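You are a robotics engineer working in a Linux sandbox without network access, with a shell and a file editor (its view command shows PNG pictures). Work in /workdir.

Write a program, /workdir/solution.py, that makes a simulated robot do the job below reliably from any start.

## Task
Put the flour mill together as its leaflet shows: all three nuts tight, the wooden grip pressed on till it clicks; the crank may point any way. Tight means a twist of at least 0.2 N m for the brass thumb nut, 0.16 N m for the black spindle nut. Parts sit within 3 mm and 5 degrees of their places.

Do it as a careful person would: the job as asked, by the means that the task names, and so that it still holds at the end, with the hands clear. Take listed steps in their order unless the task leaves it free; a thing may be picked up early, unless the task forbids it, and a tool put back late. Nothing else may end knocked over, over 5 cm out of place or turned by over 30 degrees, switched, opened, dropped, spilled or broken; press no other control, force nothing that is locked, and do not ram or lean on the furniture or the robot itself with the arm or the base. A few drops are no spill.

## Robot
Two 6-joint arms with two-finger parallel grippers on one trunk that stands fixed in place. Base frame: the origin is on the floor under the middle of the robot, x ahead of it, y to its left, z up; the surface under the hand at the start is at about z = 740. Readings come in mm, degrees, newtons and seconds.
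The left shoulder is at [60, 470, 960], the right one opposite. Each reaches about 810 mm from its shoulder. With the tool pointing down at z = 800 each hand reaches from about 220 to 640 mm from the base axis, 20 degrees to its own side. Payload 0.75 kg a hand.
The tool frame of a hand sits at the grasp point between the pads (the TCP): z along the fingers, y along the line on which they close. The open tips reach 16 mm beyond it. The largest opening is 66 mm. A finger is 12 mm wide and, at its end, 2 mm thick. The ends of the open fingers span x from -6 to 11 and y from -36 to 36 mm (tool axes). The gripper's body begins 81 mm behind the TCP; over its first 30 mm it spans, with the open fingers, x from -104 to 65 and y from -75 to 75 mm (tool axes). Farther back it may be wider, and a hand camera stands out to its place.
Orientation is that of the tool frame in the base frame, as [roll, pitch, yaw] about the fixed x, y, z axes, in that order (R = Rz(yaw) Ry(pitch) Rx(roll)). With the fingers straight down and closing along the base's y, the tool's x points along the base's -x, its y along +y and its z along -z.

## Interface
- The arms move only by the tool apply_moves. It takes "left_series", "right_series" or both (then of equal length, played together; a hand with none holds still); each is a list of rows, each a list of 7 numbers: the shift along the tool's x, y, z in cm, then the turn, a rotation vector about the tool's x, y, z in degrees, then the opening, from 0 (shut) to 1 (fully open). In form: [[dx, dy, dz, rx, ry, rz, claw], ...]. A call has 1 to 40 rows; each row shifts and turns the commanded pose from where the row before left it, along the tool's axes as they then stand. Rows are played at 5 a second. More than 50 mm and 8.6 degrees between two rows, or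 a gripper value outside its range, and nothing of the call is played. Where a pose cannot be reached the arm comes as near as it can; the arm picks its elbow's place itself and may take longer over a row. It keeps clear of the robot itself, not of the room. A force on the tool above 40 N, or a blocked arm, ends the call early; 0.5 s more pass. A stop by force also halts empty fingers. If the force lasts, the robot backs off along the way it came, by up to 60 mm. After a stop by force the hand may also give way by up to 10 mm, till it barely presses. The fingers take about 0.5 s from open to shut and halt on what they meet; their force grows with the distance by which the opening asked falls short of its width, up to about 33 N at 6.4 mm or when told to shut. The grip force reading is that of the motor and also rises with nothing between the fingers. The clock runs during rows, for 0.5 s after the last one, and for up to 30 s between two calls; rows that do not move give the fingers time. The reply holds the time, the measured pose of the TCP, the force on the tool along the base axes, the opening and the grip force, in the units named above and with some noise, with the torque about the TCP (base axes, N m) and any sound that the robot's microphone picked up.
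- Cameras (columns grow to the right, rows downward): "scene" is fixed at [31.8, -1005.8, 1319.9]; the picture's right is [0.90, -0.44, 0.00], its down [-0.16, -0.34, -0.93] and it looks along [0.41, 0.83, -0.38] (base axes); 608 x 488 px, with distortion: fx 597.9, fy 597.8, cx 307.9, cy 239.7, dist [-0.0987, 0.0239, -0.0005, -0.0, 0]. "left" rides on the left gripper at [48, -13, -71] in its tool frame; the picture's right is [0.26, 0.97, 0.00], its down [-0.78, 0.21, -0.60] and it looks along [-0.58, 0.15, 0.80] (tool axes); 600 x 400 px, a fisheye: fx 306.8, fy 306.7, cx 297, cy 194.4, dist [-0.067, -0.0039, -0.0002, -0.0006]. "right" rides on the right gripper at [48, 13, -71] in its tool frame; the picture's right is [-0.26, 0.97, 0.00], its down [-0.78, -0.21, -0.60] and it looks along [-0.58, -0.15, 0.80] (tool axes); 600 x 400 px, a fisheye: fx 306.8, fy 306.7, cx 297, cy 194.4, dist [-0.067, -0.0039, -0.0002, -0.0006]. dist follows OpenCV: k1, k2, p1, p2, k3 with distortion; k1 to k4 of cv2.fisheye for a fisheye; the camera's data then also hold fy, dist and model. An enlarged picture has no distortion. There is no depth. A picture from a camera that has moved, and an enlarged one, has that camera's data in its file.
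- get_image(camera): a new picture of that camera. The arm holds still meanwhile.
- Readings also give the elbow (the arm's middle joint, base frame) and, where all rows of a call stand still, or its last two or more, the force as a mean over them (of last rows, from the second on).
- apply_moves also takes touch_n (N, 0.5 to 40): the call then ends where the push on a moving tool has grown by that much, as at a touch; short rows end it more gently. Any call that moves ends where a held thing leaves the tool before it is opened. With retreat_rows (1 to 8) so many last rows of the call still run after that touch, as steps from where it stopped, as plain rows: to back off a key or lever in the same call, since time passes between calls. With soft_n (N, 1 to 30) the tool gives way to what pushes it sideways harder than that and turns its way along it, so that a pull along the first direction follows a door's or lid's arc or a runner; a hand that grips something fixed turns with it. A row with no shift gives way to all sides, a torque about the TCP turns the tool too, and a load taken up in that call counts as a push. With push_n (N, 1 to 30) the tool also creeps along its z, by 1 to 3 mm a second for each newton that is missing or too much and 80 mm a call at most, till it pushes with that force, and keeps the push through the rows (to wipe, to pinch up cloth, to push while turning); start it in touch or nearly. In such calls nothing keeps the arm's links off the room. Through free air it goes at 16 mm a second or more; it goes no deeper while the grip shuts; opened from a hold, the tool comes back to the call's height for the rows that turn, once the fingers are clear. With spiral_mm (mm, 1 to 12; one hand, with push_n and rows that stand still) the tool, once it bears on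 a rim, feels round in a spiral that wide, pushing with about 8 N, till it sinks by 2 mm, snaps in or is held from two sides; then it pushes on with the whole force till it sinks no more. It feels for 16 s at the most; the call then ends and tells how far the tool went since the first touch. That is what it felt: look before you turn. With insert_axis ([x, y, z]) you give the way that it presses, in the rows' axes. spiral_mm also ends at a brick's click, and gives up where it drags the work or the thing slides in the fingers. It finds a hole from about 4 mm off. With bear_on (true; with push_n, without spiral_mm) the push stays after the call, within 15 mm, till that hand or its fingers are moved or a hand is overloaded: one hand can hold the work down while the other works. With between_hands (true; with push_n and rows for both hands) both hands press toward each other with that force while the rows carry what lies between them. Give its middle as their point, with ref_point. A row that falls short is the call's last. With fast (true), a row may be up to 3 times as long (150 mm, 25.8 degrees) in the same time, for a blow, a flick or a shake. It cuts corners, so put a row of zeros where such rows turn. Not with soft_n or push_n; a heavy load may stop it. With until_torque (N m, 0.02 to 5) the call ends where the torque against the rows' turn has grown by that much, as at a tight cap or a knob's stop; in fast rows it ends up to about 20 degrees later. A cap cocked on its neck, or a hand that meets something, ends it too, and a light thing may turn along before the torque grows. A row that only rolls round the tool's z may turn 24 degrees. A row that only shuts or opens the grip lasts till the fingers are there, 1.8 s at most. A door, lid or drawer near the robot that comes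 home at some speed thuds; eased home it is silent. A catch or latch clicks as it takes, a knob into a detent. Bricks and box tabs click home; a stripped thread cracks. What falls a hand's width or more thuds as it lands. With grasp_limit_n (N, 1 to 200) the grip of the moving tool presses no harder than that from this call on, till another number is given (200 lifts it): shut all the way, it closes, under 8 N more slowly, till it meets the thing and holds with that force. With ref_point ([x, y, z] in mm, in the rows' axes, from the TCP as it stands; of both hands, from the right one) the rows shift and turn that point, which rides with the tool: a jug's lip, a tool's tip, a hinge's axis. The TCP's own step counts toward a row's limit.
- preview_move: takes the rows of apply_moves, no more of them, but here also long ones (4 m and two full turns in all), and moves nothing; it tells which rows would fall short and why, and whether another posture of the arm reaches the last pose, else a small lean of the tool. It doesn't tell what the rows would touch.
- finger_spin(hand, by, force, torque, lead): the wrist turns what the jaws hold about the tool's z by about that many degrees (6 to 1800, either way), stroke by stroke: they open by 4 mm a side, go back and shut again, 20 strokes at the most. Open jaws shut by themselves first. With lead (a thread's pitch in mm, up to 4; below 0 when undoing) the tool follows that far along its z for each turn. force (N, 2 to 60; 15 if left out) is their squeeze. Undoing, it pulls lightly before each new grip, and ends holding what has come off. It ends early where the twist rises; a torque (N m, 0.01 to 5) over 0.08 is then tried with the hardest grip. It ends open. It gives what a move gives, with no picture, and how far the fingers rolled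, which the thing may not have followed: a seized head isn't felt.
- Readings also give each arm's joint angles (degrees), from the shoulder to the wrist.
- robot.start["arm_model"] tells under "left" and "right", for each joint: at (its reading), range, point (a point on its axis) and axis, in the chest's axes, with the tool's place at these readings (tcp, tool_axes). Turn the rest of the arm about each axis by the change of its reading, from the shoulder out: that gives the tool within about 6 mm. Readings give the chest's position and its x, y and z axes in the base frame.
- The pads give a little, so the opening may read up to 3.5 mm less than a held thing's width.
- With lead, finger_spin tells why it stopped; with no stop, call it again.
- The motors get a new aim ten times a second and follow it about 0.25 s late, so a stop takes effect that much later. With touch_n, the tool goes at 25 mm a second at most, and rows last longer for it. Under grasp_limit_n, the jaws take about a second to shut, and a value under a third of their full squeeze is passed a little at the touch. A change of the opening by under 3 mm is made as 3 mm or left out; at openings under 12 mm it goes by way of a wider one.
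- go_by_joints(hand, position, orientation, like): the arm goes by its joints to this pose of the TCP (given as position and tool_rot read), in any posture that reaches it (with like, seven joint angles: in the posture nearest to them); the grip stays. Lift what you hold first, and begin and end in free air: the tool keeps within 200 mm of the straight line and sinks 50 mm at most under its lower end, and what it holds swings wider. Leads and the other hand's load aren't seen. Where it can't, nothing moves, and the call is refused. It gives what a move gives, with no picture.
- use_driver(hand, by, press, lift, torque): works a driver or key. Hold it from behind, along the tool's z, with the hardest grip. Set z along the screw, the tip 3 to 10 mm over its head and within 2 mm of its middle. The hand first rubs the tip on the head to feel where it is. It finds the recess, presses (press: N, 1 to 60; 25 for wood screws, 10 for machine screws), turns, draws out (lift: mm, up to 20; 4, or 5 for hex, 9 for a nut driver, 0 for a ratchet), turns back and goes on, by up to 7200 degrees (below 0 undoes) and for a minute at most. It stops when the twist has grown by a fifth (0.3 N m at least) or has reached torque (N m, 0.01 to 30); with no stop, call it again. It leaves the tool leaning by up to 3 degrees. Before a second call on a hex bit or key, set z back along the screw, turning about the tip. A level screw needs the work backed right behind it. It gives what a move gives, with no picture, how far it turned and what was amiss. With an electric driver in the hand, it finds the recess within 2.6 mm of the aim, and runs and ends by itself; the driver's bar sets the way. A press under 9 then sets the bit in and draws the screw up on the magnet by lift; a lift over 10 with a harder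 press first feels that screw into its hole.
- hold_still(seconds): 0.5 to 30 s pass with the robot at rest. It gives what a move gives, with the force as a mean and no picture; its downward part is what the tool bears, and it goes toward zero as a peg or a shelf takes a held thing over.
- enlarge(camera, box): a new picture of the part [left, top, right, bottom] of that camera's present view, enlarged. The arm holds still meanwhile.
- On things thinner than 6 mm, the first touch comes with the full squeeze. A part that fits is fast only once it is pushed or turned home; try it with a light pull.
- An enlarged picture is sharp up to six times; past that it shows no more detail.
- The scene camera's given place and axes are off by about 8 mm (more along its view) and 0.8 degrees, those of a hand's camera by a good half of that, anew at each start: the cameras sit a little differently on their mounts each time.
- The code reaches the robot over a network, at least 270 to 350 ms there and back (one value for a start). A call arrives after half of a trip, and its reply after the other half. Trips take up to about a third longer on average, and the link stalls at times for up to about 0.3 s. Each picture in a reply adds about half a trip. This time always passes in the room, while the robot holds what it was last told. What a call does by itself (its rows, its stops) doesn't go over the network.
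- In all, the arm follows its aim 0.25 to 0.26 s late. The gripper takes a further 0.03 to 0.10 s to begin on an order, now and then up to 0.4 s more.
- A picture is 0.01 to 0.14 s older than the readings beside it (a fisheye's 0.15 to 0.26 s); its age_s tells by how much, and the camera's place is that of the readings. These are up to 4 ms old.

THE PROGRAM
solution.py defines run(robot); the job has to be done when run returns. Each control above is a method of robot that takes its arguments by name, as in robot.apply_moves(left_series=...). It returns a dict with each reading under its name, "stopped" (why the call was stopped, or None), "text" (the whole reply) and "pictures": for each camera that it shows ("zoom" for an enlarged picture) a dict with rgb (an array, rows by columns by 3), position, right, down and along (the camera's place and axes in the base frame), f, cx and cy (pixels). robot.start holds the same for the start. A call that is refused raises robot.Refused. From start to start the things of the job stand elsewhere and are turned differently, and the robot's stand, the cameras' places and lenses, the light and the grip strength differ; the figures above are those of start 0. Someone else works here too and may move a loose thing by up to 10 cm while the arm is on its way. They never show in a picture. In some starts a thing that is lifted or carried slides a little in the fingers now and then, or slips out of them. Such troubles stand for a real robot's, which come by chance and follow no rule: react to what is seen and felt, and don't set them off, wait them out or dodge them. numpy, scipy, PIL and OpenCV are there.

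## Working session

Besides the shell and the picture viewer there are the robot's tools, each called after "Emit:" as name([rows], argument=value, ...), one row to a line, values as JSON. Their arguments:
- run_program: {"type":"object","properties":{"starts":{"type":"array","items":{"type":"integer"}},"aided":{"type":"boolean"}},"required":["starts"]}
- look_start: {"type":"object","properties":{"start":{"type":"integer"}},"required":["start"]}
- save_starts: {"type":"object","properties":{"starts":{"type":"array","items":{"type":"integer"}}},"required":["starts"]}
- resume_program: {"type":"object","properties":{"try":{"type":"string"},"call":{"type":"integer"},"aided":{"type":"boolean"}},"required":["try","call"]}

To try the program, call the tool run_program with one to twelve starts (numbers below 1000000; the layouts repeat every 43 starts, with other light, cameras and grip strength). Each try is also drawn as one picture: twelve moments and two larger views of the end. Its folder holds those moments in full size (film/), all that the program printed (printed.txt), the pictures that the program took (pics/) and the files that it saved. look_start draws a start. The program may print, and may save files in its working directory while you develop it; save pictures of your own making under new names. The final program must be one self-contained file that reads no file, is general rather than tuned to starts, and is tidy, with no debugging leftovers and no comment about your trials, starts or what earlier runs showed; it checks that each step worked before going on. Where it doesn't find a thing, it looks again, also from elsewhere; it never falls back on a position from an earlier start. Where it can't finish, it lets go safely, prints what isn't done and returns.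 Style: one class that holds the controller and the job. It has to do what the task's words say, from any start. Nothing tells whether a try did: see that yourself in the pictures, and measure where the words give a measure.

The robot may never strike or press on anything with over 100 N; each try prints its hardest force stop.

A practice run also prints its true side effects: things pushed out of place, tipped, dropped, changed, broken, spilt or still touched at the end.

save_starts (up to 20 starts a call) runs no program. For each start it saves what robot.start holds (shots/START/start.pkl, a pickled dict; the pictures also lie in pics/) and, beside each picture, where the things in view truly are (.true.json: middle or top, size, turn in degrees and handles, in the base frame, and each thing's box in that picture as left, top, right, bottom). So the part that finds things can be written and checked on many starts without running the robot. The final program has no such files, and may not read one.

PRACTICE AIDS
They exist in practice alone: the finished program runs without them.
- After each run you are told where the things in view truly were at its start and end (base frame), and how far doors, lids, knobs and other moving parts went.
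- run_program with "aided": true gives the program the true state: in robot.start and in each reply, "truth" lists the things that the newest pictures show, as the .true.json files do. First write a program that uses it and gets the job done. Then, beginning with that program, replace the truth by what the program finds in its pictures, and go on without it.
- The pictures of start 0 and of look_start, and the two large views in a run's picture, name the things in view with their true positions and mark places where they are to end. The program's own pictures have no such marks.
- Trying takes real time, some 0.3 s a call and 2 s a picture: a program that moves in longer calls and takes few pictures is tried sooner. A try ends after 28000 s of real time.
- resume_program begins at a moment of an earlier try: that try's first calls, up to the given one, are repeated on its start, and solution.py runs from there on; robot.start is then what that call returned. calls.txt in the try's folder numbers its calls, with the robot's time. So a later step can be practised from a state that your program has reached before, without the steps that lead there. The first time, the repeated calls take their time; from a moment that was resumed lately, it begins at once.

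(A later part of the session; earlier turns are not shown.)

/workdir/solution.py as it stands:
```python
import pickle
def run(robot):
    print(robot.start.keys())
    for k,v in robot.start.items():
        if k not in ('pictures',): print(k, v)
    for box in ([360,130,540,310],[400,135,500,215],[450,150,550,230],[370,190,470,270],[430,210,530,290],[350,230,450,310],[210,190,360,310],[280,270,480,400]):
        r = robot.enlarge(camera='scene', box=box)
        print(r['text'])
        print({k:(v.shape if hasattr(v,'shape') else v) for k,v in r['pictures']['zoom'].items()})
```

```bash
cd /workdir; cat > /tmp/lay.py <<'EOF'
import pickle, json, glob, numpy as np
from PIL import Image
for s in list(range(20))+[43,44]:
    d=pickle.load(open(f'shots/{s}/start.pkl','rb'))
    T={}
    for c in ('scene','left','right'):
        for t in json.load(open(f'shots/{s}/pics/000_{c}.true.json'))['things']:
            T[(t['name'],tuple(t['centre']))]=t
    print('--',s, d['left_position'], d['right_position'], d['chest position'], d['pictures']['scene']['position'], np.round(d['pictures']['scene']['along'],2), len(T))
    print('   ', '; '.join(f"{''.join(w[:2] for w in k[0].split()[-2:])} {t['centre'][0]:.0f},{t['centre'][1]:.0f},{t['foot_top_z'][0]:.0f}/{t['yaw']:.0f}" for k,t in T.items()))
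W=Image.new('RGB',(4*400,5*321))
for s in range(20):
    d=pickle.load(open(f'shots/{s}/start.pkl','rb'))
    W.paste(Image.fromarray(d['pictures']['scene']['rgb']).resize((400,321)),((s%4)*400,(s//4)*321))
W.save('/tmp/a.png')
EOF
python3 /tmp/lay.py
```

```text
-- 0 [341.2, 88.6, 1031.9] [264.7, -115.8, 1070.7] [-0.2, 0.1, 960.0] [   31.8 -1005.8  1319.9] [ 0.41  0.83 -0.38] 16
    mibo 543,32,740/-117; fldr 500,-155,750/-90; grmi 450,210,750/-90; brbu 530,340,750/-90; drsh 665,195,750/-90; bemi 450,320,750/-90; stca 560,208,750/-90; coho 637,322,750/-90; blpi 677,-180,750/-90; blpi 677,-280,750/-90; brba 620,-230,758/-90; micr 558,-278,750/-90; thnu 500,-235,750/-90; thnu 500,-305,750/-90; spnu 440,-235,750/-90; crgr 440,-305,750/-90
-- 1 [269.0, 105.5, 1076.5] [320.0, -148.5, 1008.6] [0.1, 0.1, 959.9] [   7.5  695.1 1124. ] [ 0.62 -0.72 -0.29] 16
    mibo 535,21,740/-125; fldr 500,-155,750/-90; grmi 443,204,750/-87; brbu 516,338,750/-87; drsh 658,201,750/-87; bemi 437,314,750/-87; stca 553,208,750/-87; coho 624,326,750/-87; blpi 677,-180,750/-90; blpi 677,-280,750/-90; brba 620,-230,758/-90; micr 558,-278,750/-90; thnu 500,-235,750/-90; thnu 500,-305,750/-90; spnu 440,-235,750/-90; crgr 440,-305,750/-90
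-- 2 [272.2, 96.3, 1064.7] [309.7, -170.0, 1093.0] [-0.1, 0.1, 959.9] [ 195.   745.1 1213.8] [ 0.35 -0.83 -0.43] 16
    mibo 536,-5,740/-95; fldr 500,-155,750/-90; grmi 431,208,750/-96; brbu 525,328,750/-96; drsh 643,169,750/-96; bemi 443,317,750/-96; stca 540,193,750/-96; coho 629,298,750/-96; blpi 677,-180,750/-90; blpi 677,-280,750/-90; brba 620,-230,758/-90; micr 558,-278,750/-90; thnu 500,-235,750/-90; thnu 500,-305,750/-90; spnu 440,-235,750/-90; crgr 440,-305,750/-90
-- 3 [341.6, 88.5, 1024.3] [306.3, -175.8, 1060.7] [0.0, -0.2, 960.1] [ 130.9 -673.9 1246.1] [ 0.45  0.74 -0.5 ] 16
    mibo 513,15,740/-116; fldr 500,-155,750/-90; grmi 443,199,750/-86; brbu 513,334,750/-86; drsh 659,200,750/-86; bemi 435,309,750/-86; stca 553,205,750/-86; coho 621,324,750/-86; blpi 677,-180,750/-90; blpi 677,-280,750/-90; brba 620,-230,758/-90; micr 558,-278,750/-90; thnu 500,-235,750/-90; thnu 500,-305,750/-90; spnu 440,-235,750/-90; crgr 440,-305,750/-90
-- 4 [341.6, 87.7, 1000.7] [321.7, -144.8, 1045.8] [-0.1, -0.2, 960.0] [  91.8  742.8 1099.7] [ 0.48 -0.83 -0.27] 16
    mibo 531,34,740/-98; fldr 500,-155,750/-90; grmi 455,205,750/-90; brbu 536,335,750/-90; drsh 670,189,750/-90; bemi 455,315,750/-90; stca 565,202,750/-90; coho 642,316,750/-90; blpi 677,-180,750/-90; blpi 677,-280,750/-90; brba 620,-230,758/-90; micr 558,-278,750/-90; thnu 500,-235,750/-90; thnu 500,-305,750/-90; spnu 440,-235,750/-90; crgr 440,-305,750/-90
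-- 5 [338.0, 100.3, 1000.2] [365.3, -201.4, 999.2] [-0.0, -0.0, 959.9] [  180.8 -1063.6  1314.8] [ 0.29  0.88 -0.37] 16
    mibo 582,10,740/-69; fldr 500,-155,750/-90; grmi 450,210,750/-90; brbu 530,340,750/-90; drsh 665,195,750/-90; bemi 450,320,750/-90; stca 560,208,750/-90; coho 637,322,750/-90; blpi 677,-180,750/-90; blpi 677,-280,750/-90; brba 620,-230,758/-90; micr 558,-278,750/-90; thnu 500,-235,750/-90; thnu 500,-305,750/-90; spnu 440,-235,750/-90; crgr 440,-305,750/-90
-- 6 [277.3, 80.9, 1068.5] [327.1, -131.7, 1011.7] [-0.0, -0.1, 960.1] [  65.2  708.1 1100.4] [ 0.51 -0.82 -0.28] 16
    mibo 580,14,740/-94; fldr 500,-155,750/-90; grmi 434,201,750/-95; brbu 524,324,750/-95; drsh 647,168,750/-95; bemi 443,310,750/-95; stca 543,190,750/-95; coho 629,297,750/-95; blpi 677,-180,750/-90; blpi 677,-280,750/-90; brba 620,-230,758/-90; micr 558,-278,750/-90; thnu 500,-235,750/-90; thnu 500,-305,750/-90; spnu 440,-235,750/-90; crgr 440,-305,750/-90
-- 7 [333.1, 116.3, 1001.2] [311.7, -729.3, 989.1] [0.1, -0.1, 960.1] [  22.2  704.9 1156.4] [ 0.6  -0.73 -0.33] 16
    mibo 536,41,740/-105; fldr 500,-155,750/-90; grmi 450,210,750/-90; brbu 530,340,750/-90; drsh 665,195,750/-90; bemi 450,320,750/-90; stca 560,208,750/-90; coho 637,322,750/-90; blpi 677,-180,750/-90; blpi 677,-280,750/-90; brba 620,-230,758/-90; micr 558,-278,750/-90; thnu 500,-235,750/-90; thnu 500,-305,750/-90; spnu 440,-235,750/-90; crgr 440,-305,750/-90
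-- 8 [342.0, 83.5, 1036.5] [380.8, -169.0, 974.8] [0.0, 0.0, 959.9] [ -83.8 -959.7 1296.7] [ 0.49  0.8  -0.35] 16
    mibo 563,20,740/-66; fldr 500,-155,750/-90; grmi 435,194,750/-89; brbu 512,325,750/-89; drsh 650,183,750/-89; bemi 433,304,750/-89; stca 545,194,750/-89; coho 620,309,750/-89; blpi 677,-180,750/-90; blpi 677,-280,750/-90; brba 620,-230,758/-90; micr 558,-278,750/-90; thnu 500,-235,750/-90; thnu 500,-305,750/-90; spnu 440,-235,750/-90; crgr 440,-305,750/-90
-- 9 [333.1, 116.5, 1044.4] [309.6, -170.9, 1093.9] [0.1, 0.2, 960.0] [ -49.2 -943.2 1376.5] [ 0.5   0.76 -0.43] 16
    mibo 515,0,740/-79; fldr 500,-155,750/-90; grmi 452,197,750/-92; brbu 536,325,750/-92; drsh 666,176,750/-92; bemi 455,307,750/-92; stca 562,192,750/-92; coho 642,304,750/-92; blpi 677,-180,750/-90; blpi 677,-280,750/-90; brba 620,-230,758/-90; micr 558,-278,750/-90; thnu 500,-235,750/-90; thnu 500,-305,750/-90; spnu 440,-235,750/-90; crgr 440,-305,750/-90
-- 10 [340.3, 94.0, 1041.8] [328.9, -127.5, 1042.3] [0.1, -0.1, 960.0] [  68.6  718.4 1167.6] [ 0.55 -0.76 -0.35] 16
    mibo 547,35,740/-106; fldr 500,-155,750/-90; grmi 455,206,750/-88; brbu 531,339,750/-88; drsh 670,199,750/-88; bemi 451,316,750/-88; stca 565,208,750/-88; coho 638,325,750/-88; blpi 677,-180,750/-90; blpi 677,-280,750/-90; brba 620,-230,758/-90; micr 558,-278,750/-90; thnu 500,-235,750/-90; thnu 500,-305,750/-90; spnu 440,-235,750/-90; crgr 440,-305,750/-90
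-- 11 [332.6, 118.8, 1044.0] [302.8, -182.6, 1080.6] [0.1, -0.1, 960.0] [  63.9  725.8 1122.5] [ 0.51 -0.81 -0.3 ] 16
    mibo 511,7,740/-98; fldr 500,-155,750/-90; grmi 450,210,750/-90; brbu 530,340,750/-90; drsh 665,195,750/-90; bemi 450,320,750/-90; stca 560,208,750/-90; coho 637,322,750/-90; blpi 677,-180,750/-90; blpi 677,-280,750/-90; brba 620,-230,758/-90; micr 558,-278,750/-90; thnu 500,-235,750/-90; thnu 500,-305,750/-90; spnu 440,-235,750/-90; crgr 440,-305,750/-90
-- 12 [326.6, 134.4, 1041.0] [314.8, -159.8, 1033.4] [-0.0, 0.0, 960.0] [ 161.5 -703.1 1217.7] [ 0.42  0.8  -0.42] 16
    mibo 583,24,740/-80; fldr 500,-155,750/-90; grmi 421,215,750/-93; brbu 507,341,750/-93; drsh 635,189,750/-93; bemi 426,324,750/-93; stca 531,207,750/-93; coho 613,318,750/-93; blpi 677,-180,750/-90; blpi 677,-280,750/-90; brba 620,-230,758/-90; micr 558,-278,750/-90; thnu 500,-235,750/-90; thnu 500,-305,750/-90; spnu 440,-235,750/-90; crgr 440,-305,750/-90
-- 13 [339.0, 98.3, 1004.3] [310.9, -732.7, 1068.6] [-0.0, -0.1, 960.1] [  -42.  -1006.2  1259.9] [ 0.53  0.79 -0.32] 16
    mibo 536,39,740/-90; fldr 500,-155,750/-90; grmi 462,191,750/-88; brbu 538,324,750/-88; drsh 678,183,750/-88; bemi 459,301,750/-88; stca 572,193,750/-88; coho 646,309,750/-88; blpi 677,-180,750/-90; blpi 677,-280,750/-90; brba 620,-230,758/-90; micr 558,-278,750/-90; thnu 500,-235,750/-90; thnu 500,-305,750/-90; spnu 440,-235,750/-90; crgr 440,-305,750/-90
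-- 14 [342.1, 82.8, 974.2] [377.5, -176.3, 1007.6] [0.2, 0.1, 960.0] [ 115.4  749.  1081.6] [ 0.44 -0.86 -0.25] 16
    mibo 573,6,740/-74; fldr 500,-155,750/-90; grmi 432,183,750/-87; brbu 505,318,750/-87; drsh 648,181,750/-87; bemi 426,293,750/-87; stca 542,188,750/-87; coho 613,306,750/-87; blpi 677,-180,750/-90; blpi 677,-280,750/-90; brba 620,-230,758/-90; micr 558,-278,750/-90; thnu 500,-235,750/-90; thnu 500,-305,750/-90; spnu 440,-235,750/-90; crgr 440,-305,750/-90
-- 15 [325.7, 136.5, 1037.3] [324.0, -140.5, 1058.7] [-0.0, -0.0, 960.0] [   31.3 -1057.7  1111.7] [ 0.41  0.89 -0.19] 16
    mibo 588,33,740/-73; fldr 494,-155,750/-89; grmi 435,209,750/-90; brbu 516,338,750/-90; drsh 650,192,750/-90; bemi 436,319,750/-90; stca 545,206,750/-90; coho 623,319,750/-90; blpi 671,-179,750/-89; blpi 672,-279,750/-89; brba 615,-229,758/-89; micr 553,-278,750/-89; thnu 495,-235,750/-89; thnu 495,-305,750/-89; spnu 435,-236,750/-89; crgr 435,-306,750/-89
-- 16 [336.4, 105.8, 1005.9] [314.6, -160.3, 1066.3] [0.1, 0.0, 960.1] [  26.6  650.1 1241.6] [ 0.6  -0.67 -0.44] 16
    mibo 571,43,740/-91; fldr 500,-155,750/-90; grmi 429,197,750/-88; brbu 504,329,750/-88; drsh 645,189,750/-88; bemi 425,307,750/-88; stca 539,199,750/-88; coho 612,315,750/-88; blpi 677,-180,750/-90; blpi 677,-280,750/-90; brba 620,-230,758/-90; micr 558,-278,750/-90; thnu 500,-235,750/-90; thnu 500,-305,750/-90; spnu 440,-235,750/-90; crgr 440,-305,750/-90
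-- 17 [276.3, 85.2, 1059.4] [267.0, -110.0, 1064.4] [0.1, -0.1, 959.8] [  54.1  684.2 1206.6] [ 0.56 -0.72 -0.4 ] 16
    mibo 548,-2,740/-96; fldr 500,-155,750/-90; grmi 434,204,750/-90; brbu 514,334,750/-90; drsh 649,189,750/-90; bemi 434,314,750/-90; stca 544,202,750/-90; coho 621,316,750/-90; blpi 677,-180,750/-90; blpi 677,-280,750/-90; brba 620,-230,758/-90; micr 558,-278,750/-90; thnu 500,-235,750/-90; thnu 500,-305,750/-90; spnu 440,-235,750/-90; crgr 440,-305,750/-90
-- 18 [265.5, 115.2, 1067.9] [311.4, -166.4, 1071.1] [-0.0, 0.1, 959.9] [  81.6  690.6 1234.7] [ 0.46 -0.77 -0.45] 16
    mibo 540,28,740/-108; fldr 500,-155,750/-90; grmi 431,211,750/-93; brbu 518,336,750/-93; drsh 645,184,750/-93; bemi 437,321,750/-93; stca 541,203,750/-93; coho 624,312,750/-93; blpi 677,-180,750/-90; blpi 677,-280,750/-90; brba 620,-230,758/-90; micr 558,-278,750/-90; thnu 500,-235,750/-90; thnu 500,-305,750/-90; spnu 440,-235,750/-90; crgr 440,-305,750/-90
-- 19 [331.5, 120.3, 1014.2] [367.8, -197.2, 1040.1] [-0.1, 0.1, 960.0] [ 221.   751.4 1260.8] [ 0.32 -0.82 -0.48] 16
    mibo 520,15,740/-90; fldr 500,-155,750/-90; grmi 450,210,750/-90; brbu 530,340,750/-90; drsh 665,195,750/-90; bemi 450,320,750/-90; stca 560,208,750/-90; coho 637,322,750/-90; blpi 677,-180,750/-90; blpi 677,-280,750/-90; brba 620,-230,758/-90; micr 558,-278,750/-90; thnu 500,-235,750/-90; thnu 500,-305,750/-90; spnu 440,-235,750/-90; crgr 440,-305,750/-90
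-- 43 [321.8, 144.7, 1008.4] [302.4, -182.4, 1095.2] [0.1, -0.0, 959.8] [  95.3  731.8 1153.3] [ 0.47 -0.81 -0.34] 16
    mibo 543,32,740/-117; fldr 500,-155,750/-90; grmi 450,210,750/-90; brbu 530,340,750/-90; drsh 665,195,750/-90; bemi 450,320,750/-90; stca 560,208,750/-90; coho 637,322,750/-90; blpi 677,-180,750/-90; blpi 677,-280,750/-90; brba 620,-230,758/-90; micr 558,-278,750/-90; thnu 500,-235,750/-90; thnu 500,-305,750/-90; spnu 440,-235,750/-90; crgr 440,-305,750/-90
-- 44 [388.4, 150.3, 974.9] [356.3, -217.5, 1042.7] [0.1, 0.1, 960.0] [ 137.   750.9 1192.4] [ 0.41 -0.83 -0.39] 16
    mibo 535,21,740/-125; fldr 500,-155,750/-90; grmi 443,204,750/-87; brbu 516,339,750/-87; drsh 658,201,750/-87; bemi 437,314,750/-87; stca 553,209,750/-87; coho 623,327,750/-87; blpi 677,-180,750/-90; blpi 677,-280,750/-90; brba 620,-230,758/-90; micr 558,-278,750/-90; thnu 500,-235,750/-90; thnu 500,-305,750/-90; spnu 440,-235,750/-90; crgr 440,-305,750/-90
```

View /tmp/a.png

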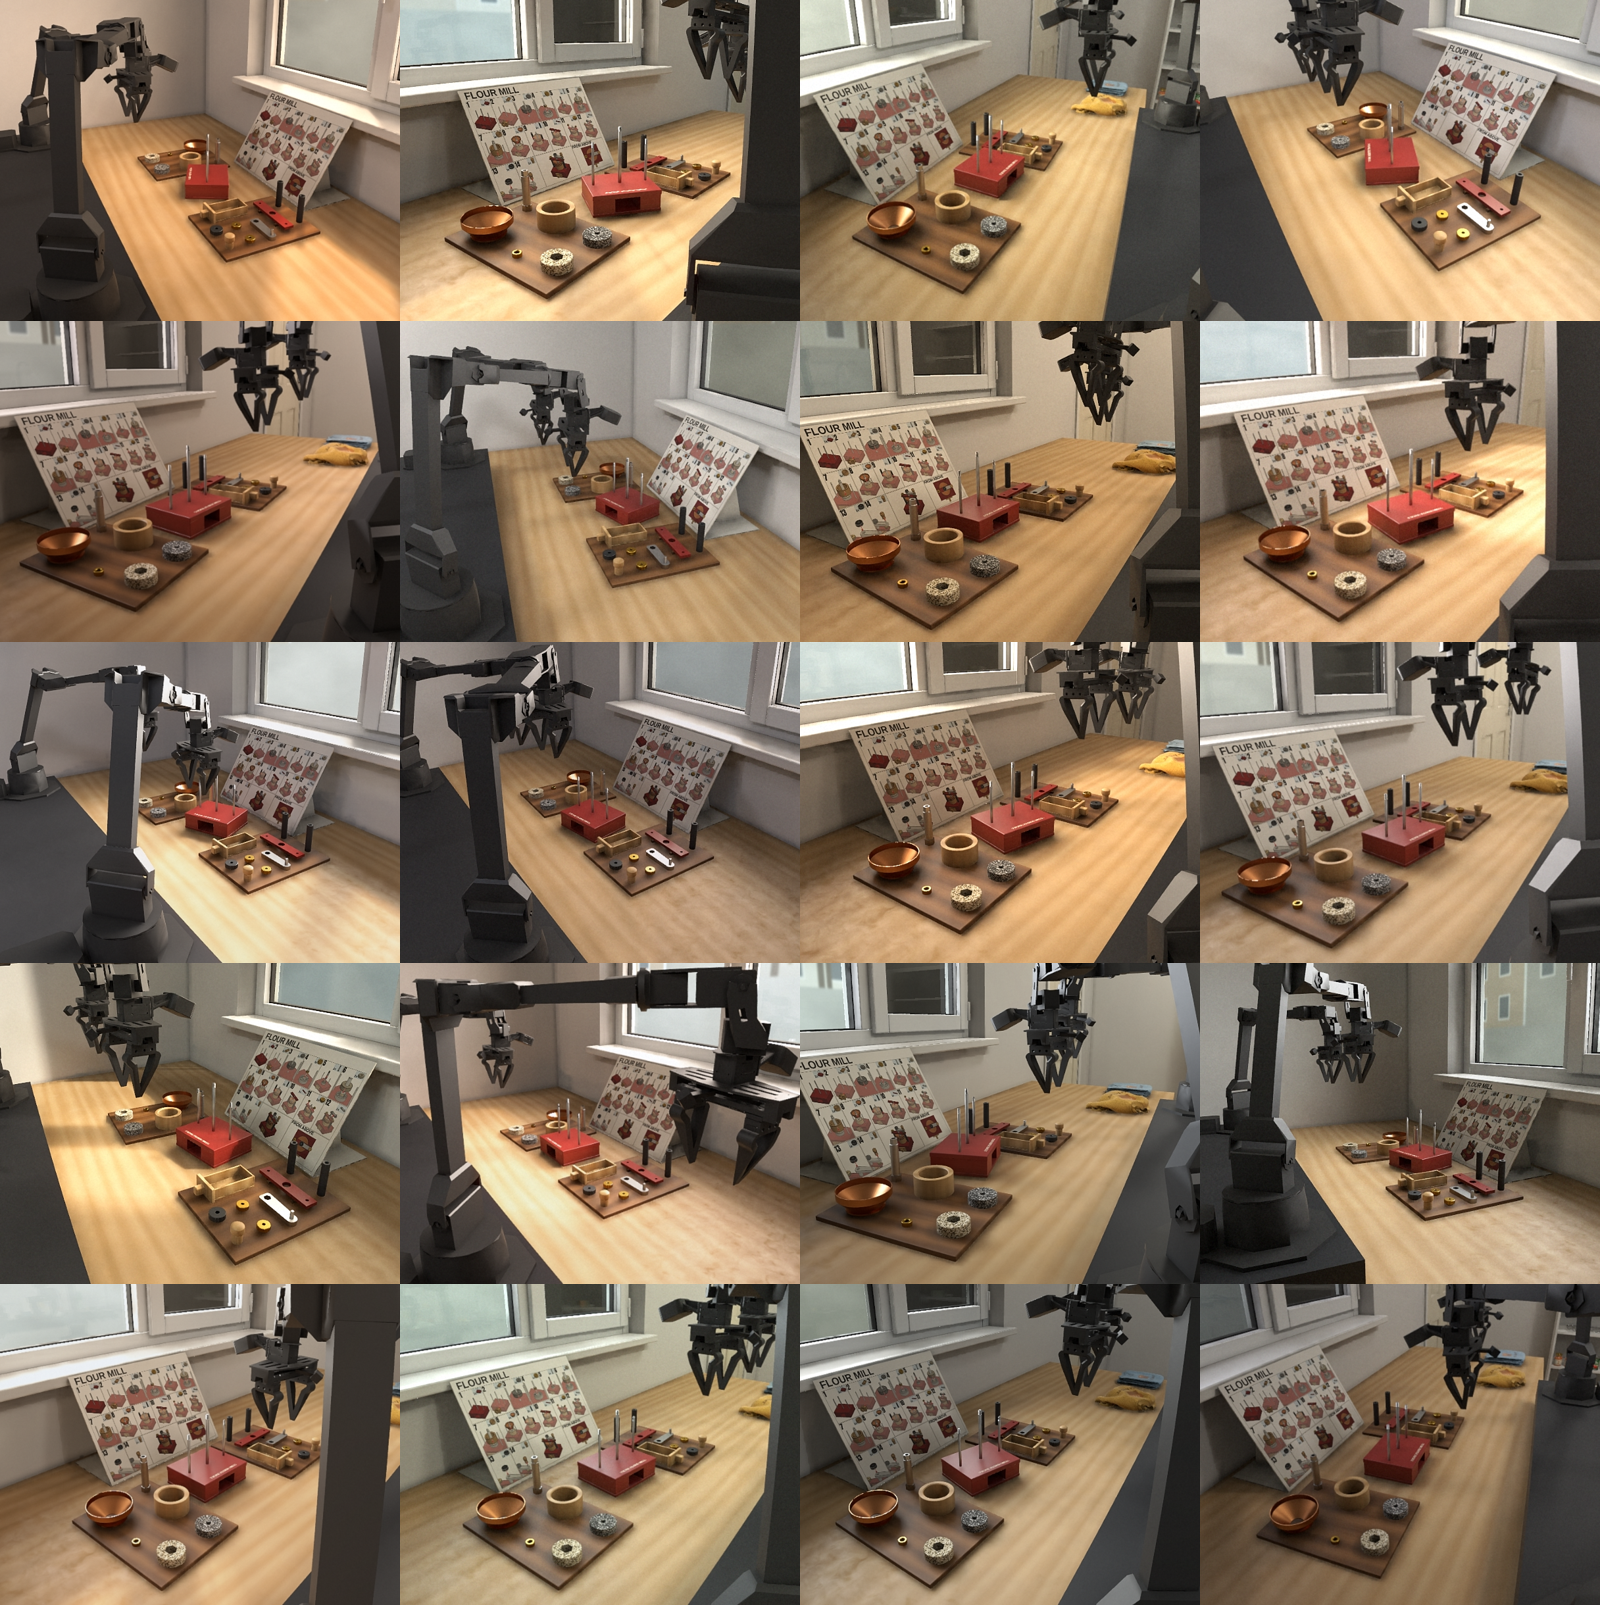

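```bash
mkdir -p /workdir/dev; cd /workdir
cat > dev/base0.py <<'EOF'
import pickle, numpy as np
from scipy.spatial.transform import Rotation as Rot
np.set_printoptions(precision=2, suppress=True, linewidth=200)
DOWN = np.diag([-1.0, 1.0, -1.0])
def ori(yaw=0, tilt=0, roll=0):
    return Rot.from_euler('z', yaw, degrees=True).as_matrix() @ Rot.from_euler('y', -tilt, degrees=True).as_matrix() @ DOWN @ Rot.from_euler('z', roll, degrees=True).as_matrix()
class B:
    def __init__(s, robot):
        s.r = robot; s.last = robot.start; s.log = []; s.npic = 0
        s.cmd = {h: s.pose(h) for h in ('left', 'right')}
        s.claw = {h: s.last[h+'_width']/66 for h in ('left', 'right')}
        s.keep('start', robot.start)
    def keep(s, tag, r):
        d = {k: v for k, v in r.items() if k != 'pictures'}
        d['pics'] = {c: {k: v for k, v in p.items() if k != 'rgb'} for c, p in r.get('pictures', {}).items()}
        d['tag'] = tag; d['cmd'] = dict(s.cmd)
        s.log.append(d)
    def save(s):
        pickle.dump(s.log, open('log.pkl', 'wb'))
    def pose(s, h):
        return np.array(s.last[h+'_position'], float), Rot.from_euler('xyz', s.last[h+'_tool_rot'], degrees=True).as_matrix()
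    def rows(s, h, p, R, claw, n):
        p0, R0 = s.cmd[h]
        w = Rot.from_matrix(R0.T @ R).as_rotvec()
        out = []
        u = np.linspace(0, 1, n+1)
        for a, b in zip(u[:-1], u[1:]):
            Ra = R0 @ Rot.from_rotvec(w*a).as_matrix()
            out.append([*(Ra.T @ (p-p0)*(b-a)/10), *np.degrees(w*(b-a)), claw])
        return [[float(x) for x in r] for r in out]
    def go(s, step=30, turn=7, still=2, **kw):
        tg = {h: kw.pop(h) for h in ('left', 'right') if h in kw}
        n = 1
        for h, t in tg.items():
            p0, R0 = s.cmd[h]
            n = max(n, int(np.ceil(np.linalg.norm(np.array(t[0])-p0)/step)), int(np.ceil(np.degrees(Rot.from_matrix(R0.T @ t[1]).magnitude())/turn)))
        a = {}
        for h, t in tg.items():
            if len(t) > 2: s.claw[h] = t[2]
            a[h+'_series'] = s.rows(h, np.array(t[0], float), t[1], s.claw[h], n) + [[0, 0, 0, 0, 0, 0, s.claw[h]]]*still
            s.cmd[h] = (np.array(t[0], float), t[1])
        s.last = s.r.apply_moves(**a, **kw)
        s.keep('go', s.last)
        for h in tg:
            p, R = s.pose(h)
            print(h, 't', s.last['t'], 'cmd', s.cmd[h][0], 'err', p-s.cmd[h][0], 'rot', np.degrees(Rot.from_matrix(R @ s.cmd[h][1].T).as_rotvec()), 'F', s.last[h+'_wrist_force'], 'w', s.last[h+'_width'], s.last['stopped'], list(s.last.get('pictures', {})))
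        return s.last
    def pic(s, c):
        r = s.r.get_image(camera=c); s.keep('pic', r); return r
    def zoom(s, c, box):
        r = s.r.enlarge(camera=c, box=[int(round(b)) for b in box]); s.keep('zoom', r); return r
EOF
cat dev/base0.py > solution.py; cat >> solution.py <<'EOF'
def run(robot):
    b = B(robot)
    r = b.go(left=([400, 260, 900], ori(0)), right=([400, -250, 900], ori(0)))
    print(r['text']); print(r.keys())
    r = b.pic('left'); print(r['text']); print(r.keys()); b.pic('right')
    r = b.zoom('left', [200, 100, 400, 233]); print(r['text']); print(r.keys(), {k:v for k,v in r['pictures']['zoom'].items() if k!='rgb'})
    b.go(left=([450, 30, 900], ori(-27)), right=([500, -250, 880], ori(0)))
    b.pic('left'); b.pic('right')
    b.go(left=([450, 30, 900], ori(-27), 0), right=([500, -250, 880], ori(0), 0.3))
    b.pic('left'); b.pic('right')
    # small steps
    p = np.array([500, -250, 880.])
    for ax in range(3):
        for d in [1,1,1,1,1,1,-1,-1,-1,-1,-1,-1,-1,-1,-1,-1,4]:
            p = p.copy(); p[ax] += d
            b.go(right=(p, ori(0)), still=0)
    b.save()
EOF
```

```text
(no output)
```

Emit:
run_program(starts=[0])

```text
start 0: the program ran to its end; ended at 64 s after 61 calls; force stops 0; side effects: none; picture: runs/004_start0/film.png
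truly, at the start (base frame, mm): red mill body middle [543.0, 32.0, 835.0], turned -117.0 degrees; flour drawer middle [500.0, -155.0, 767.0], turned -90.0 degrees; grey millstone middle [450.0, 210.0, 759.0], turned -90.0 degrees; brass bush middle [530.0, 340.0, 754.0], turned -90.0 degrees; drive shaft middle [665.0, 195.0, 798.0], turned -90.0 degrees; beige millstone middle [450.0, 320.0, 760.0], turned -90.0 degrees; wooden stone casing middle [560.0, 208.0, 771.0], turned -90.0 degrees; copper hopper middle [637.0, 322.0, 770.0], turned -90.0 degrees; black pillar middle [677.0, -180.0, 791.0], turned -90.0 degrees; black pillar middle [677.0, -280.0, 791.0], turned -90.0 degrees; red bridge bar middle [620.0, -230.0, 762.0], turned -90.0 degrees; mill crank middle [558.0, -278.0, 765.0], turned -90.0 degrees; brass thumb nut middle [500.0, -235.0, 757.0], turned -90.0 degrees; brass thumb nut middle [500.0, -305.0, 757.0], turned -90.0 degrees; black spindle nut middle [440.0, -235.0, 758.0], turned -90.0 degrees; wooden crank grip middle [440.0, -305.0, 770.0], turned -90.0 degrees
truly, at the end (base frame, mm): red mill body middle [543.0, 32.0, 835.0], turned -117.0 degrees; flour drawer middle [500.0, -155.0, 767.0], turned -90.0 degrees; grey millstone middle [450.0, 210.0, 759.0], turned -90.0 degrees; brass bush middle [530.0, 340.0, 754.0], turned -90.0 degrees; drive shaft middle [665.0, 195.0, 798.0], turned -90.0 degrees; beige millstone middle [450.0, 320.0, 760.0], turned -90.0 degrees; wooden stone casing middle [560.0, 208.0, 771.0], turned -90.0 degrees; copper hopper middle [637.0, 322.0, 770.0], turned -90.0 degrees; black pillar middle [677.0, -180.0, 791.0], turned -90.0 degrees; black pillar middle [677.0, -280.0, 791.0], turned -90.0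 degrees; red bridge bar middle [620.0, -230.0, 762.0], turned -90.0 degrees; mill crank middle [558.0, -278.0, 765.0], turned -90.0 degrees; brass thumb nut middle [500.0, -235.0, 757.0], turned -90.0 degrees; brass thumb nut middle [500.0, -305.0, 757.0], turned -90.0 degrees; black spindle nut middle [440.0, -235.0, 758.0], turned -90.0 degrees; wooden crank grip middle [440.0, -305.0, 770.0], turned -90.0 degrees
0.5 None []
right t 42.3 cmd [ 500. -251.  880.] err [-1.9  3.8 -5. ] rot [ 0.3  0.8 -0. ] F [5.8, 2.6, -0.2] w 20.5 None []
right t 43.3 cmd [ 500. -252.  880.] err [-1.8  2.7 -5.8] rot [ 0.2  1.  -0.1] F [6.6, 3.9, 0.3] w 20.5 None []
right t 44.4 cmd [ 500. -253.  880.] err [-1.8  3.6 -5.8] rot [ 0.2  1.  -0.1] F [5.3, 2.8, -0.4] w 20.5 None []
right t 45.4 cmd [ 500. -254.  880.] err [-1.5  3.4 -6. ] rot [ 0.2  1.  -0. ] F [6.8, 3.7, -0.5] w 20.5 None []
right t 46.4 cmd [ 500. -250.  880.] err [-1.9 -0.8 -6.5] rot [ 0.2  1.1 -0.1] F [-2.9, -1.6, -2.7] w 20.5 None []
right t 47.5 cmd [ 500. -250.  881.] err [-1.8 -0.5 -7.2] rot [ 0.2  1.  -0.1] F [-1.7, -1.0, -2.1] w 20.5 None []
right t 48.5 cmd [ 500. -250.  882.] err [-2.4 -0.8 -8.3] rot [ 0.2  1.1 -0. ] F [-2.5, 0.0, -2.3] w 20.5 None []
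right t 49.5 cmd [ 500. -250.  883.] err [-2.7 -0.9 -9. ] rot [ 0.1  1.2 -0. ] F [-1.2, -0.4, -3.2] w 20.5 None []
right t 50.5 cmd [ 500. -250.  884.] err [-2.3 -0.8 -9.5] rot [ 0.1  1.2 -0. ] F [-0.1, 0.4, -2.6] w 20.5 None []
right t 51.5 cmd [ 500. -250.  885.] err [ -2.7  -1.  -10.2] rot [ 0.1  1.3 -0. ] F [-0.1, -0.6, -3.3] w 20.5 None []
right t 52.7 cmd [ 500. -250.  886.] err [-2.4 -0.5 -9.1] rot [ 0.1  1.3 -0. ] F [0.7, 0.7, -3.0] w 20.5 None []
right t 53.8 cmd [ 500. -250.  885.] err [-2.4 -0.4 -7.9] rot [ 0.1  1.3 -0. ] F [1.7, 0.9, -1.3] w 20.5 None []
right t 54.8 cmd [ 500. -250.  884.] err [-2.2 -0.3 -6.8] rot [ 0.1  1.2 -0. ] F [3.7, 1.7, -1.1] w 20.5 None []
right t 55.8 cmd [ 500. -250.  883.] err [-1.7  0.  -5.7] rot [ 0.2  1.1 -0. ] F [2.7, 1.4, -0.7] w 20.5 None []
right t 56.9 cmd [ 500. -250.  882.] err [-1.   0.3 -4.7] rot [ 0.3  0.9 -0. ] F [2.9, 1.6, 0.0] w 20.5 None []
right t 57.9 cmd [ 500. -250.  881.] err [-0.9  0.4 -3.7] rot [ 0.3  0.8 -0. ] F [2.3, 1.3, 0.0] w 20.5 None []
right t 58.9 cmd [ 500. -250.  880.] err [-0.3  0.8 -2.7] rot [ 0.4  0.7 -0. ] F [5.1, 2.7, 0.2] w 20.5 None []
right t 59.9 cmd [ 500. -250.  879.] err [ 0.   1.  -1.9] rot [ 0.4  0.6 -0. ] F [3.7, 2.5, 0.9] w 20.5 None []
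right t 61.0 cmd [ 500. -250.  878.] err [ 0.2  1.1 -1. ] rot [ 0.5  0.5 -0. ] F [3.1, 1.8, 1.3] w 20.5 None []
right t 62.0 cmd [ 500. -250.  877.] err [ 0.3  1.2 -0.3] rot [ 0.5  0.4 -0. ] F [2.2, 1.2, 0.6] w 20.5 None []
right t 63.0 cmd [ 500. -250.  876.] err [0.6 1.3 0.5] rot [ 0.6  0.3 -0. ] F [2.5, 0.4, 1.6] w 20.5 None []
right t 64.1 cmd [ 500. -250.  880.] err [-0.3  1.  -4.2] rot [ 0.5  0.5 -0. ] F [1.7, 0.3, -0.5] w 20.5 None []
```

```bash
cd /workdir; ls runs/004_start0 runs/004_start0/pics; cut -c1-400 runs/004_start0/printed.txt | head -62; cat > dev/mont.py <<'EOF'
import sys
from PIL import Image, ImageDraw
def mont(files, out, cols=2, scale=1.0):
    ims=[Image.open(f).convert('RGB') for f in files]
    w=int(max(i.width for i in ims)*scale); h=int(max(i.height for i in ims)*scale)
    W=Image.new('RGB',(w*cols,h*((len(ims)+cols-1)//cols)))
    for k,(i,f) in enumerate(zip(ims,files)):
        i=i.resize((int(i.width*scale),int(i.height*scale)),Image.LANCZOS)
        ImageDraw.Draw(i).text((3,3),f.split('/')[-1],fill=(0,255,0))
        W.paste(i,((k%cols)*w,(k//cols)*h))
    W.save(out)
if __name__=='__main__':
    mont(sys.argv[4:], sys.argv[1], int(sys.argv[2]), float(sys.argv[3]))
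EOF
python3 dev/mont.py /tmp/a.png 2 1 runs/004_start0/pics/00[1-7]*.png
```

```text
runs/004_start0:
calls.txt
film
film.png
log.pkl
pics
printed.txt
solution.py

runs/004_start0/pics:
000_left.json
000_left.png
000_right.json
000_right.png
000_scene.json
000_scene.png
002_left.json
002_left.png
003_right.json
003_right.png
004_zoom.json
004_zoom.png
007_left.json
007_left.png
008_right.json
008_right.png
010_left.json
010_left.png
011_right.json
011_right.png
left t 2.9 cmd [400. 260. 900.] err [ 0.2 -1.5 -0.1] rot [-0.2  0.5  0.2] F [5.2, -3.4, 0.4] w 66.0 None []
right t 2.9 cmd [ 400. -250.  900.] err [-0.9  2.   3.9] rot [ 0.3 -0.1 -0.1] F [0.4, 0.4, 3.2] w 66.0 None []
t: 2.9
left_position: [400.2, 258.5, 899.9]
left_tool_rot: [-179.8, -0.5, -179.8]
left_wrist_force: [5.2, -3.4, 0.4]
left_mean force: [5.69, -3.06, 0.4]
left_wrist_torque: [0.17, 0.17, -0.04]
left_width: 66.0
left_finger_force: 0.1
left_joint angles: [31.7, 14.7, 0.0, 102.1, 0.5, 63.5, 31.6]
left_elbow: [174.2, 400.0, 1234.9]
right_position: [399.1, -248.0, 903.9]
right_tool_rot: [179.7, 0.1, 179.9]
right_wrist_force: [0.4, 0.4, 3.2]
right_mean force: [0.36, 0.04, 2.27]
right_wrist_torque: [-0.14, 0.06, 0.01]
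right_width: 66.0
right_finger_force: 0.2
right_joint angles: [33.1, 14.9, 0.0, 101.0, 0.2, 63.9, 33.1]
right_elbow: [172.9, -396.1, 1235.1]
left joints allow a turn about the tool's z of: [200.0, -140.0]
right joints allow a turn about the tool's z of: [140.0, -200.0]
chest position: [-0.2, 0.1, 960.0]
chest axes: [[1.0, 0.0, 0.0], [0.0, 1.0, 0.0], [0.0, 0.0, 1.0]]
dict_keys(['stopped', 'text', 't', 'left_position', 'left_tool_rot', 'left_wrist_force', 'left_mean force', 'left_wrist_torque', 'left_width', 'left_finger_force', 'left_joint angles', 'left_elbow', 'right_position', 'right_tool_rot', 'right_wrist_force', 'right_mean force', 'right_wrist_torque', 'right_width', 'right_finger_force', 'right_joint angles', 'right_elbow', "left joints allow a turn ab
taken
dict_keys(['stopped', 'text', 'taken', 'pictures'])
2.75 times; it has an f, cx and cy of its own
dict_keys(['stopped', 'text', '2.75 times; it has an f, cx and cy of its own', 'pictures']) {'position': array([352.3, 245.9, 970.8]), 'right': array([-0.26,  0.97,  0.  ]), 'down': array([0.78, 0.21, 0.59]), 'along': array([ 0.57,  0.15, -0.81]), 'f': 843.6, 'cx': 289.9, 'cy': 385.8, 'age_s': 0.199}
left t 7.3 cmd [450.  30. 900.] err [1.5 0.5 2.8] rot [-0.13 -0.04  0.3 ] F [-6.3, 6.5, 0.0] w 66.0 None []
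right t 7.3 cmd [ 500. -250.  880.] err [-2.9  2.  -0.5] rot [ 0.6  0.3 -0. ] F [-7.9, -4.9, -0.2] w 66.0 None []
left t 10.2 cmd [450.  30. 900.] err [1.7 0.2 2.4] rot [-0.13 -0.04 -0.  ] F [-3.2, 4.5, 0.0] w 0.0 None []
right t 10.2 cmd [ 500. -250.  880.] err [-2.6  2.   0.2] rot [ 0.4  0.5 -0. ] F [-6.9, -2.7, -0.3] w 20.5 None []
right t 12.3 cmd [ 501. -250.  880.] err [-2.7  2.3  0.3] rot [ 0.4  0.6 -0. ] F [-8.2, -3.8, 0.1] w 20.5 None []
right t 13.3 cmd [ 502. -250.  880.] err [-3.3  2.5 -0.4] rot [ 0.4  0.6 -0. ] F [-7.8, -3.0, 0.2] w 20.5 None []
right t 14.3 cmd [ 503. -250.  880.] err [-3.2  3.  -0.6] rot [ 0.4  0.6 -0. ] F [-8.3, -4.4, 0.4] w 20.5 None []
right t 15.4 cmd [ 504. -250.  880.] err [-3.5  2.6 -0.5] rot [ 0.4  0.6 -0.1] F [-8.0, -4.1, -0.8] w 20.5 None []
right t 16.5 cmd [ 505. -250.  880.] err [-3.1  2.9 -0.6] rot [ 0.4  0.6 -0. ] F [-8.0, -3.9, -0.1] w 20.5 None []
right t 17.6 cmd [ 506. -250.  880.] err [-3.4  2.2 -0.2] rot [ 0.4  0.6 -0.1] F [-7.7, -2.9, -0.6] w 20.5 None []
right t 18.6 cmd [ 505. -250.  880.] err [-2.2  2.2 -0.1] rot [ 0.4  0.6 -0.1] F [-3.3, -1.9, 1.6] w 20.5 None []
right t 19.6 cmd [ 504. -250.  880.] err [-1.2  2.2 -0.2] rot [ 0.4  0.6 -0.1] F [0.1, 1.0, 0.6] w 20.5 None []
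right t 20.7 cmd [ 503. -250.  880.] err [-0.2  2.2 -0.3] rot [ 0.4  0.6 -0.1] F [2.2, 0.9, 2.2] w 20.5 None []
right t 21.7 cmd [ 502. -250.  880.] err [-0.3  1.8 -1.8] rot [ 0.3  0.8 -0.1] F [3.4, 2.3, 1.7] w 20.5 None []
right t 22.8 cmd [ 501. -250.  880.] err [-1.1  1.1 -4.8] rot [ 0.1  1.  -0.1] F [4.9, 3.6, 0.6] w 20.5 None []
right t 23.8 cmd [ 500. -250.  880.] err [-0.5  0.8 -6.8] rot [ 0.2  1.  -0.1] F [7.4, 2.8, -0.1] w 20.5 None []
right t 24.9 cmd [ 499. -250.  880.] err [-1.1  0.2 -7.9] rot [ 0.1  1.2 -0.1] F [8.4, 4.1, -1.2] w 20.5 None []
right t 25.9 cmd [ 498. -250.  880.] err [ -1.4  -0.5 -10.1] rot [ 0.   1.4 -0.1] F [9.0, 4.3, -0.7] w 20.5 None []
right t 26.9 cmd [ 497. -250.  880.] err [ -1.7  -0.8 -11. ] rot [-0.1  1.5  0. ] F [9.1, 4.7, -0.5] w 20.5 None []
right t 27.9 cmd [ 496. -250.  880.] err [ -0.9  -0.6 -10.8] rot [-0.1  1.5  0. ] F [9.6, 4.2, -1.4] w 20.5 None []
right t 29.0 cmd [ 500. -250.  880.] err [-4.3 -0.4 -9.7] rot [ 0.   1.4 -0. ] F [-1.5, -0.3, -2.7] w 20.5 None []
right t 30.0 cmd [ 500. -249.  880.] err [-2.8 -0.5 -7.5] rot [ 0.1  1.1 -0. ] F [-2.9, -1.1, -2.2] w 20.5 None []
right t 31.0 cmd [ 500. -248.  880.] err [-2.6 -1.4 -7.2] rot [ 0.1  1.1 -0. ] F [-3.8, -2.0, -1.1] w 20.5 None []
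right t 32.0 cmd [ 500. -247.  880.] err [-1.7 -1.1 -5.4] rot [ 0.3  0.9 -0. ] F [-3.2, -2.2, -2.5] w 20.5 None []
right t 33.0 cmd [ 500. -246.  880.] err [-2.  -1.1 -5.3] rot [ 0.3  0.8 -0. ] F [-3.5, -2.2, -1.2] w 20.5 None []
right t 34.1 cmd [ 500. -245.  880.] err [-2.  -1.1 -4.6] rot [ 0.3  0.8 -0. ] F [-4.2, -2.2, -1.1] w 20.5 None []
right t 35.1 cmd [ 500. -244.  880.] err [-2.4 -1.  -4.3] rot [ 0.3  0.8 -0. ] F [-5.3, -3.0, -0.8] w 20.5 None []
right t 36.1 cmd [ 500. -245.  880.] err [-2.2  0.1 -4.2] rot [ 0.3  0.7 -0. ] F [-4.8, -2.6, -1.6] w 20.5 None []
right t 37.2 cmd [ 500. -246.  880.] err [-2.1  1.2 -4. ] rot [ 0.3  0.7 -0. ] F [0.9, 0.4, -0.1] w 20.5 None []
right t 38.2 cmd [ 500. -247.  880.] err [-2.1  2.2 -4. ] rot [ 0.3  0.7 -0. ] F [2.4, 2.0, 0.6] w 20.5 None []
right t 39.2 cmd [ 500. -248.  880.] err [-2.1  3.1 -4. ] rot [ 0.3  0.7 -0. ] F [2.1, 0.2, 0.3] w 20.5 None []
right t 40.2 cmd [ 500. -249.  880.] err [-2.2  3.6 -4.3] rot [ 0.3  0.8 -0. ] F [4.9, 2.3, 0.6] w 20.5 None []
```

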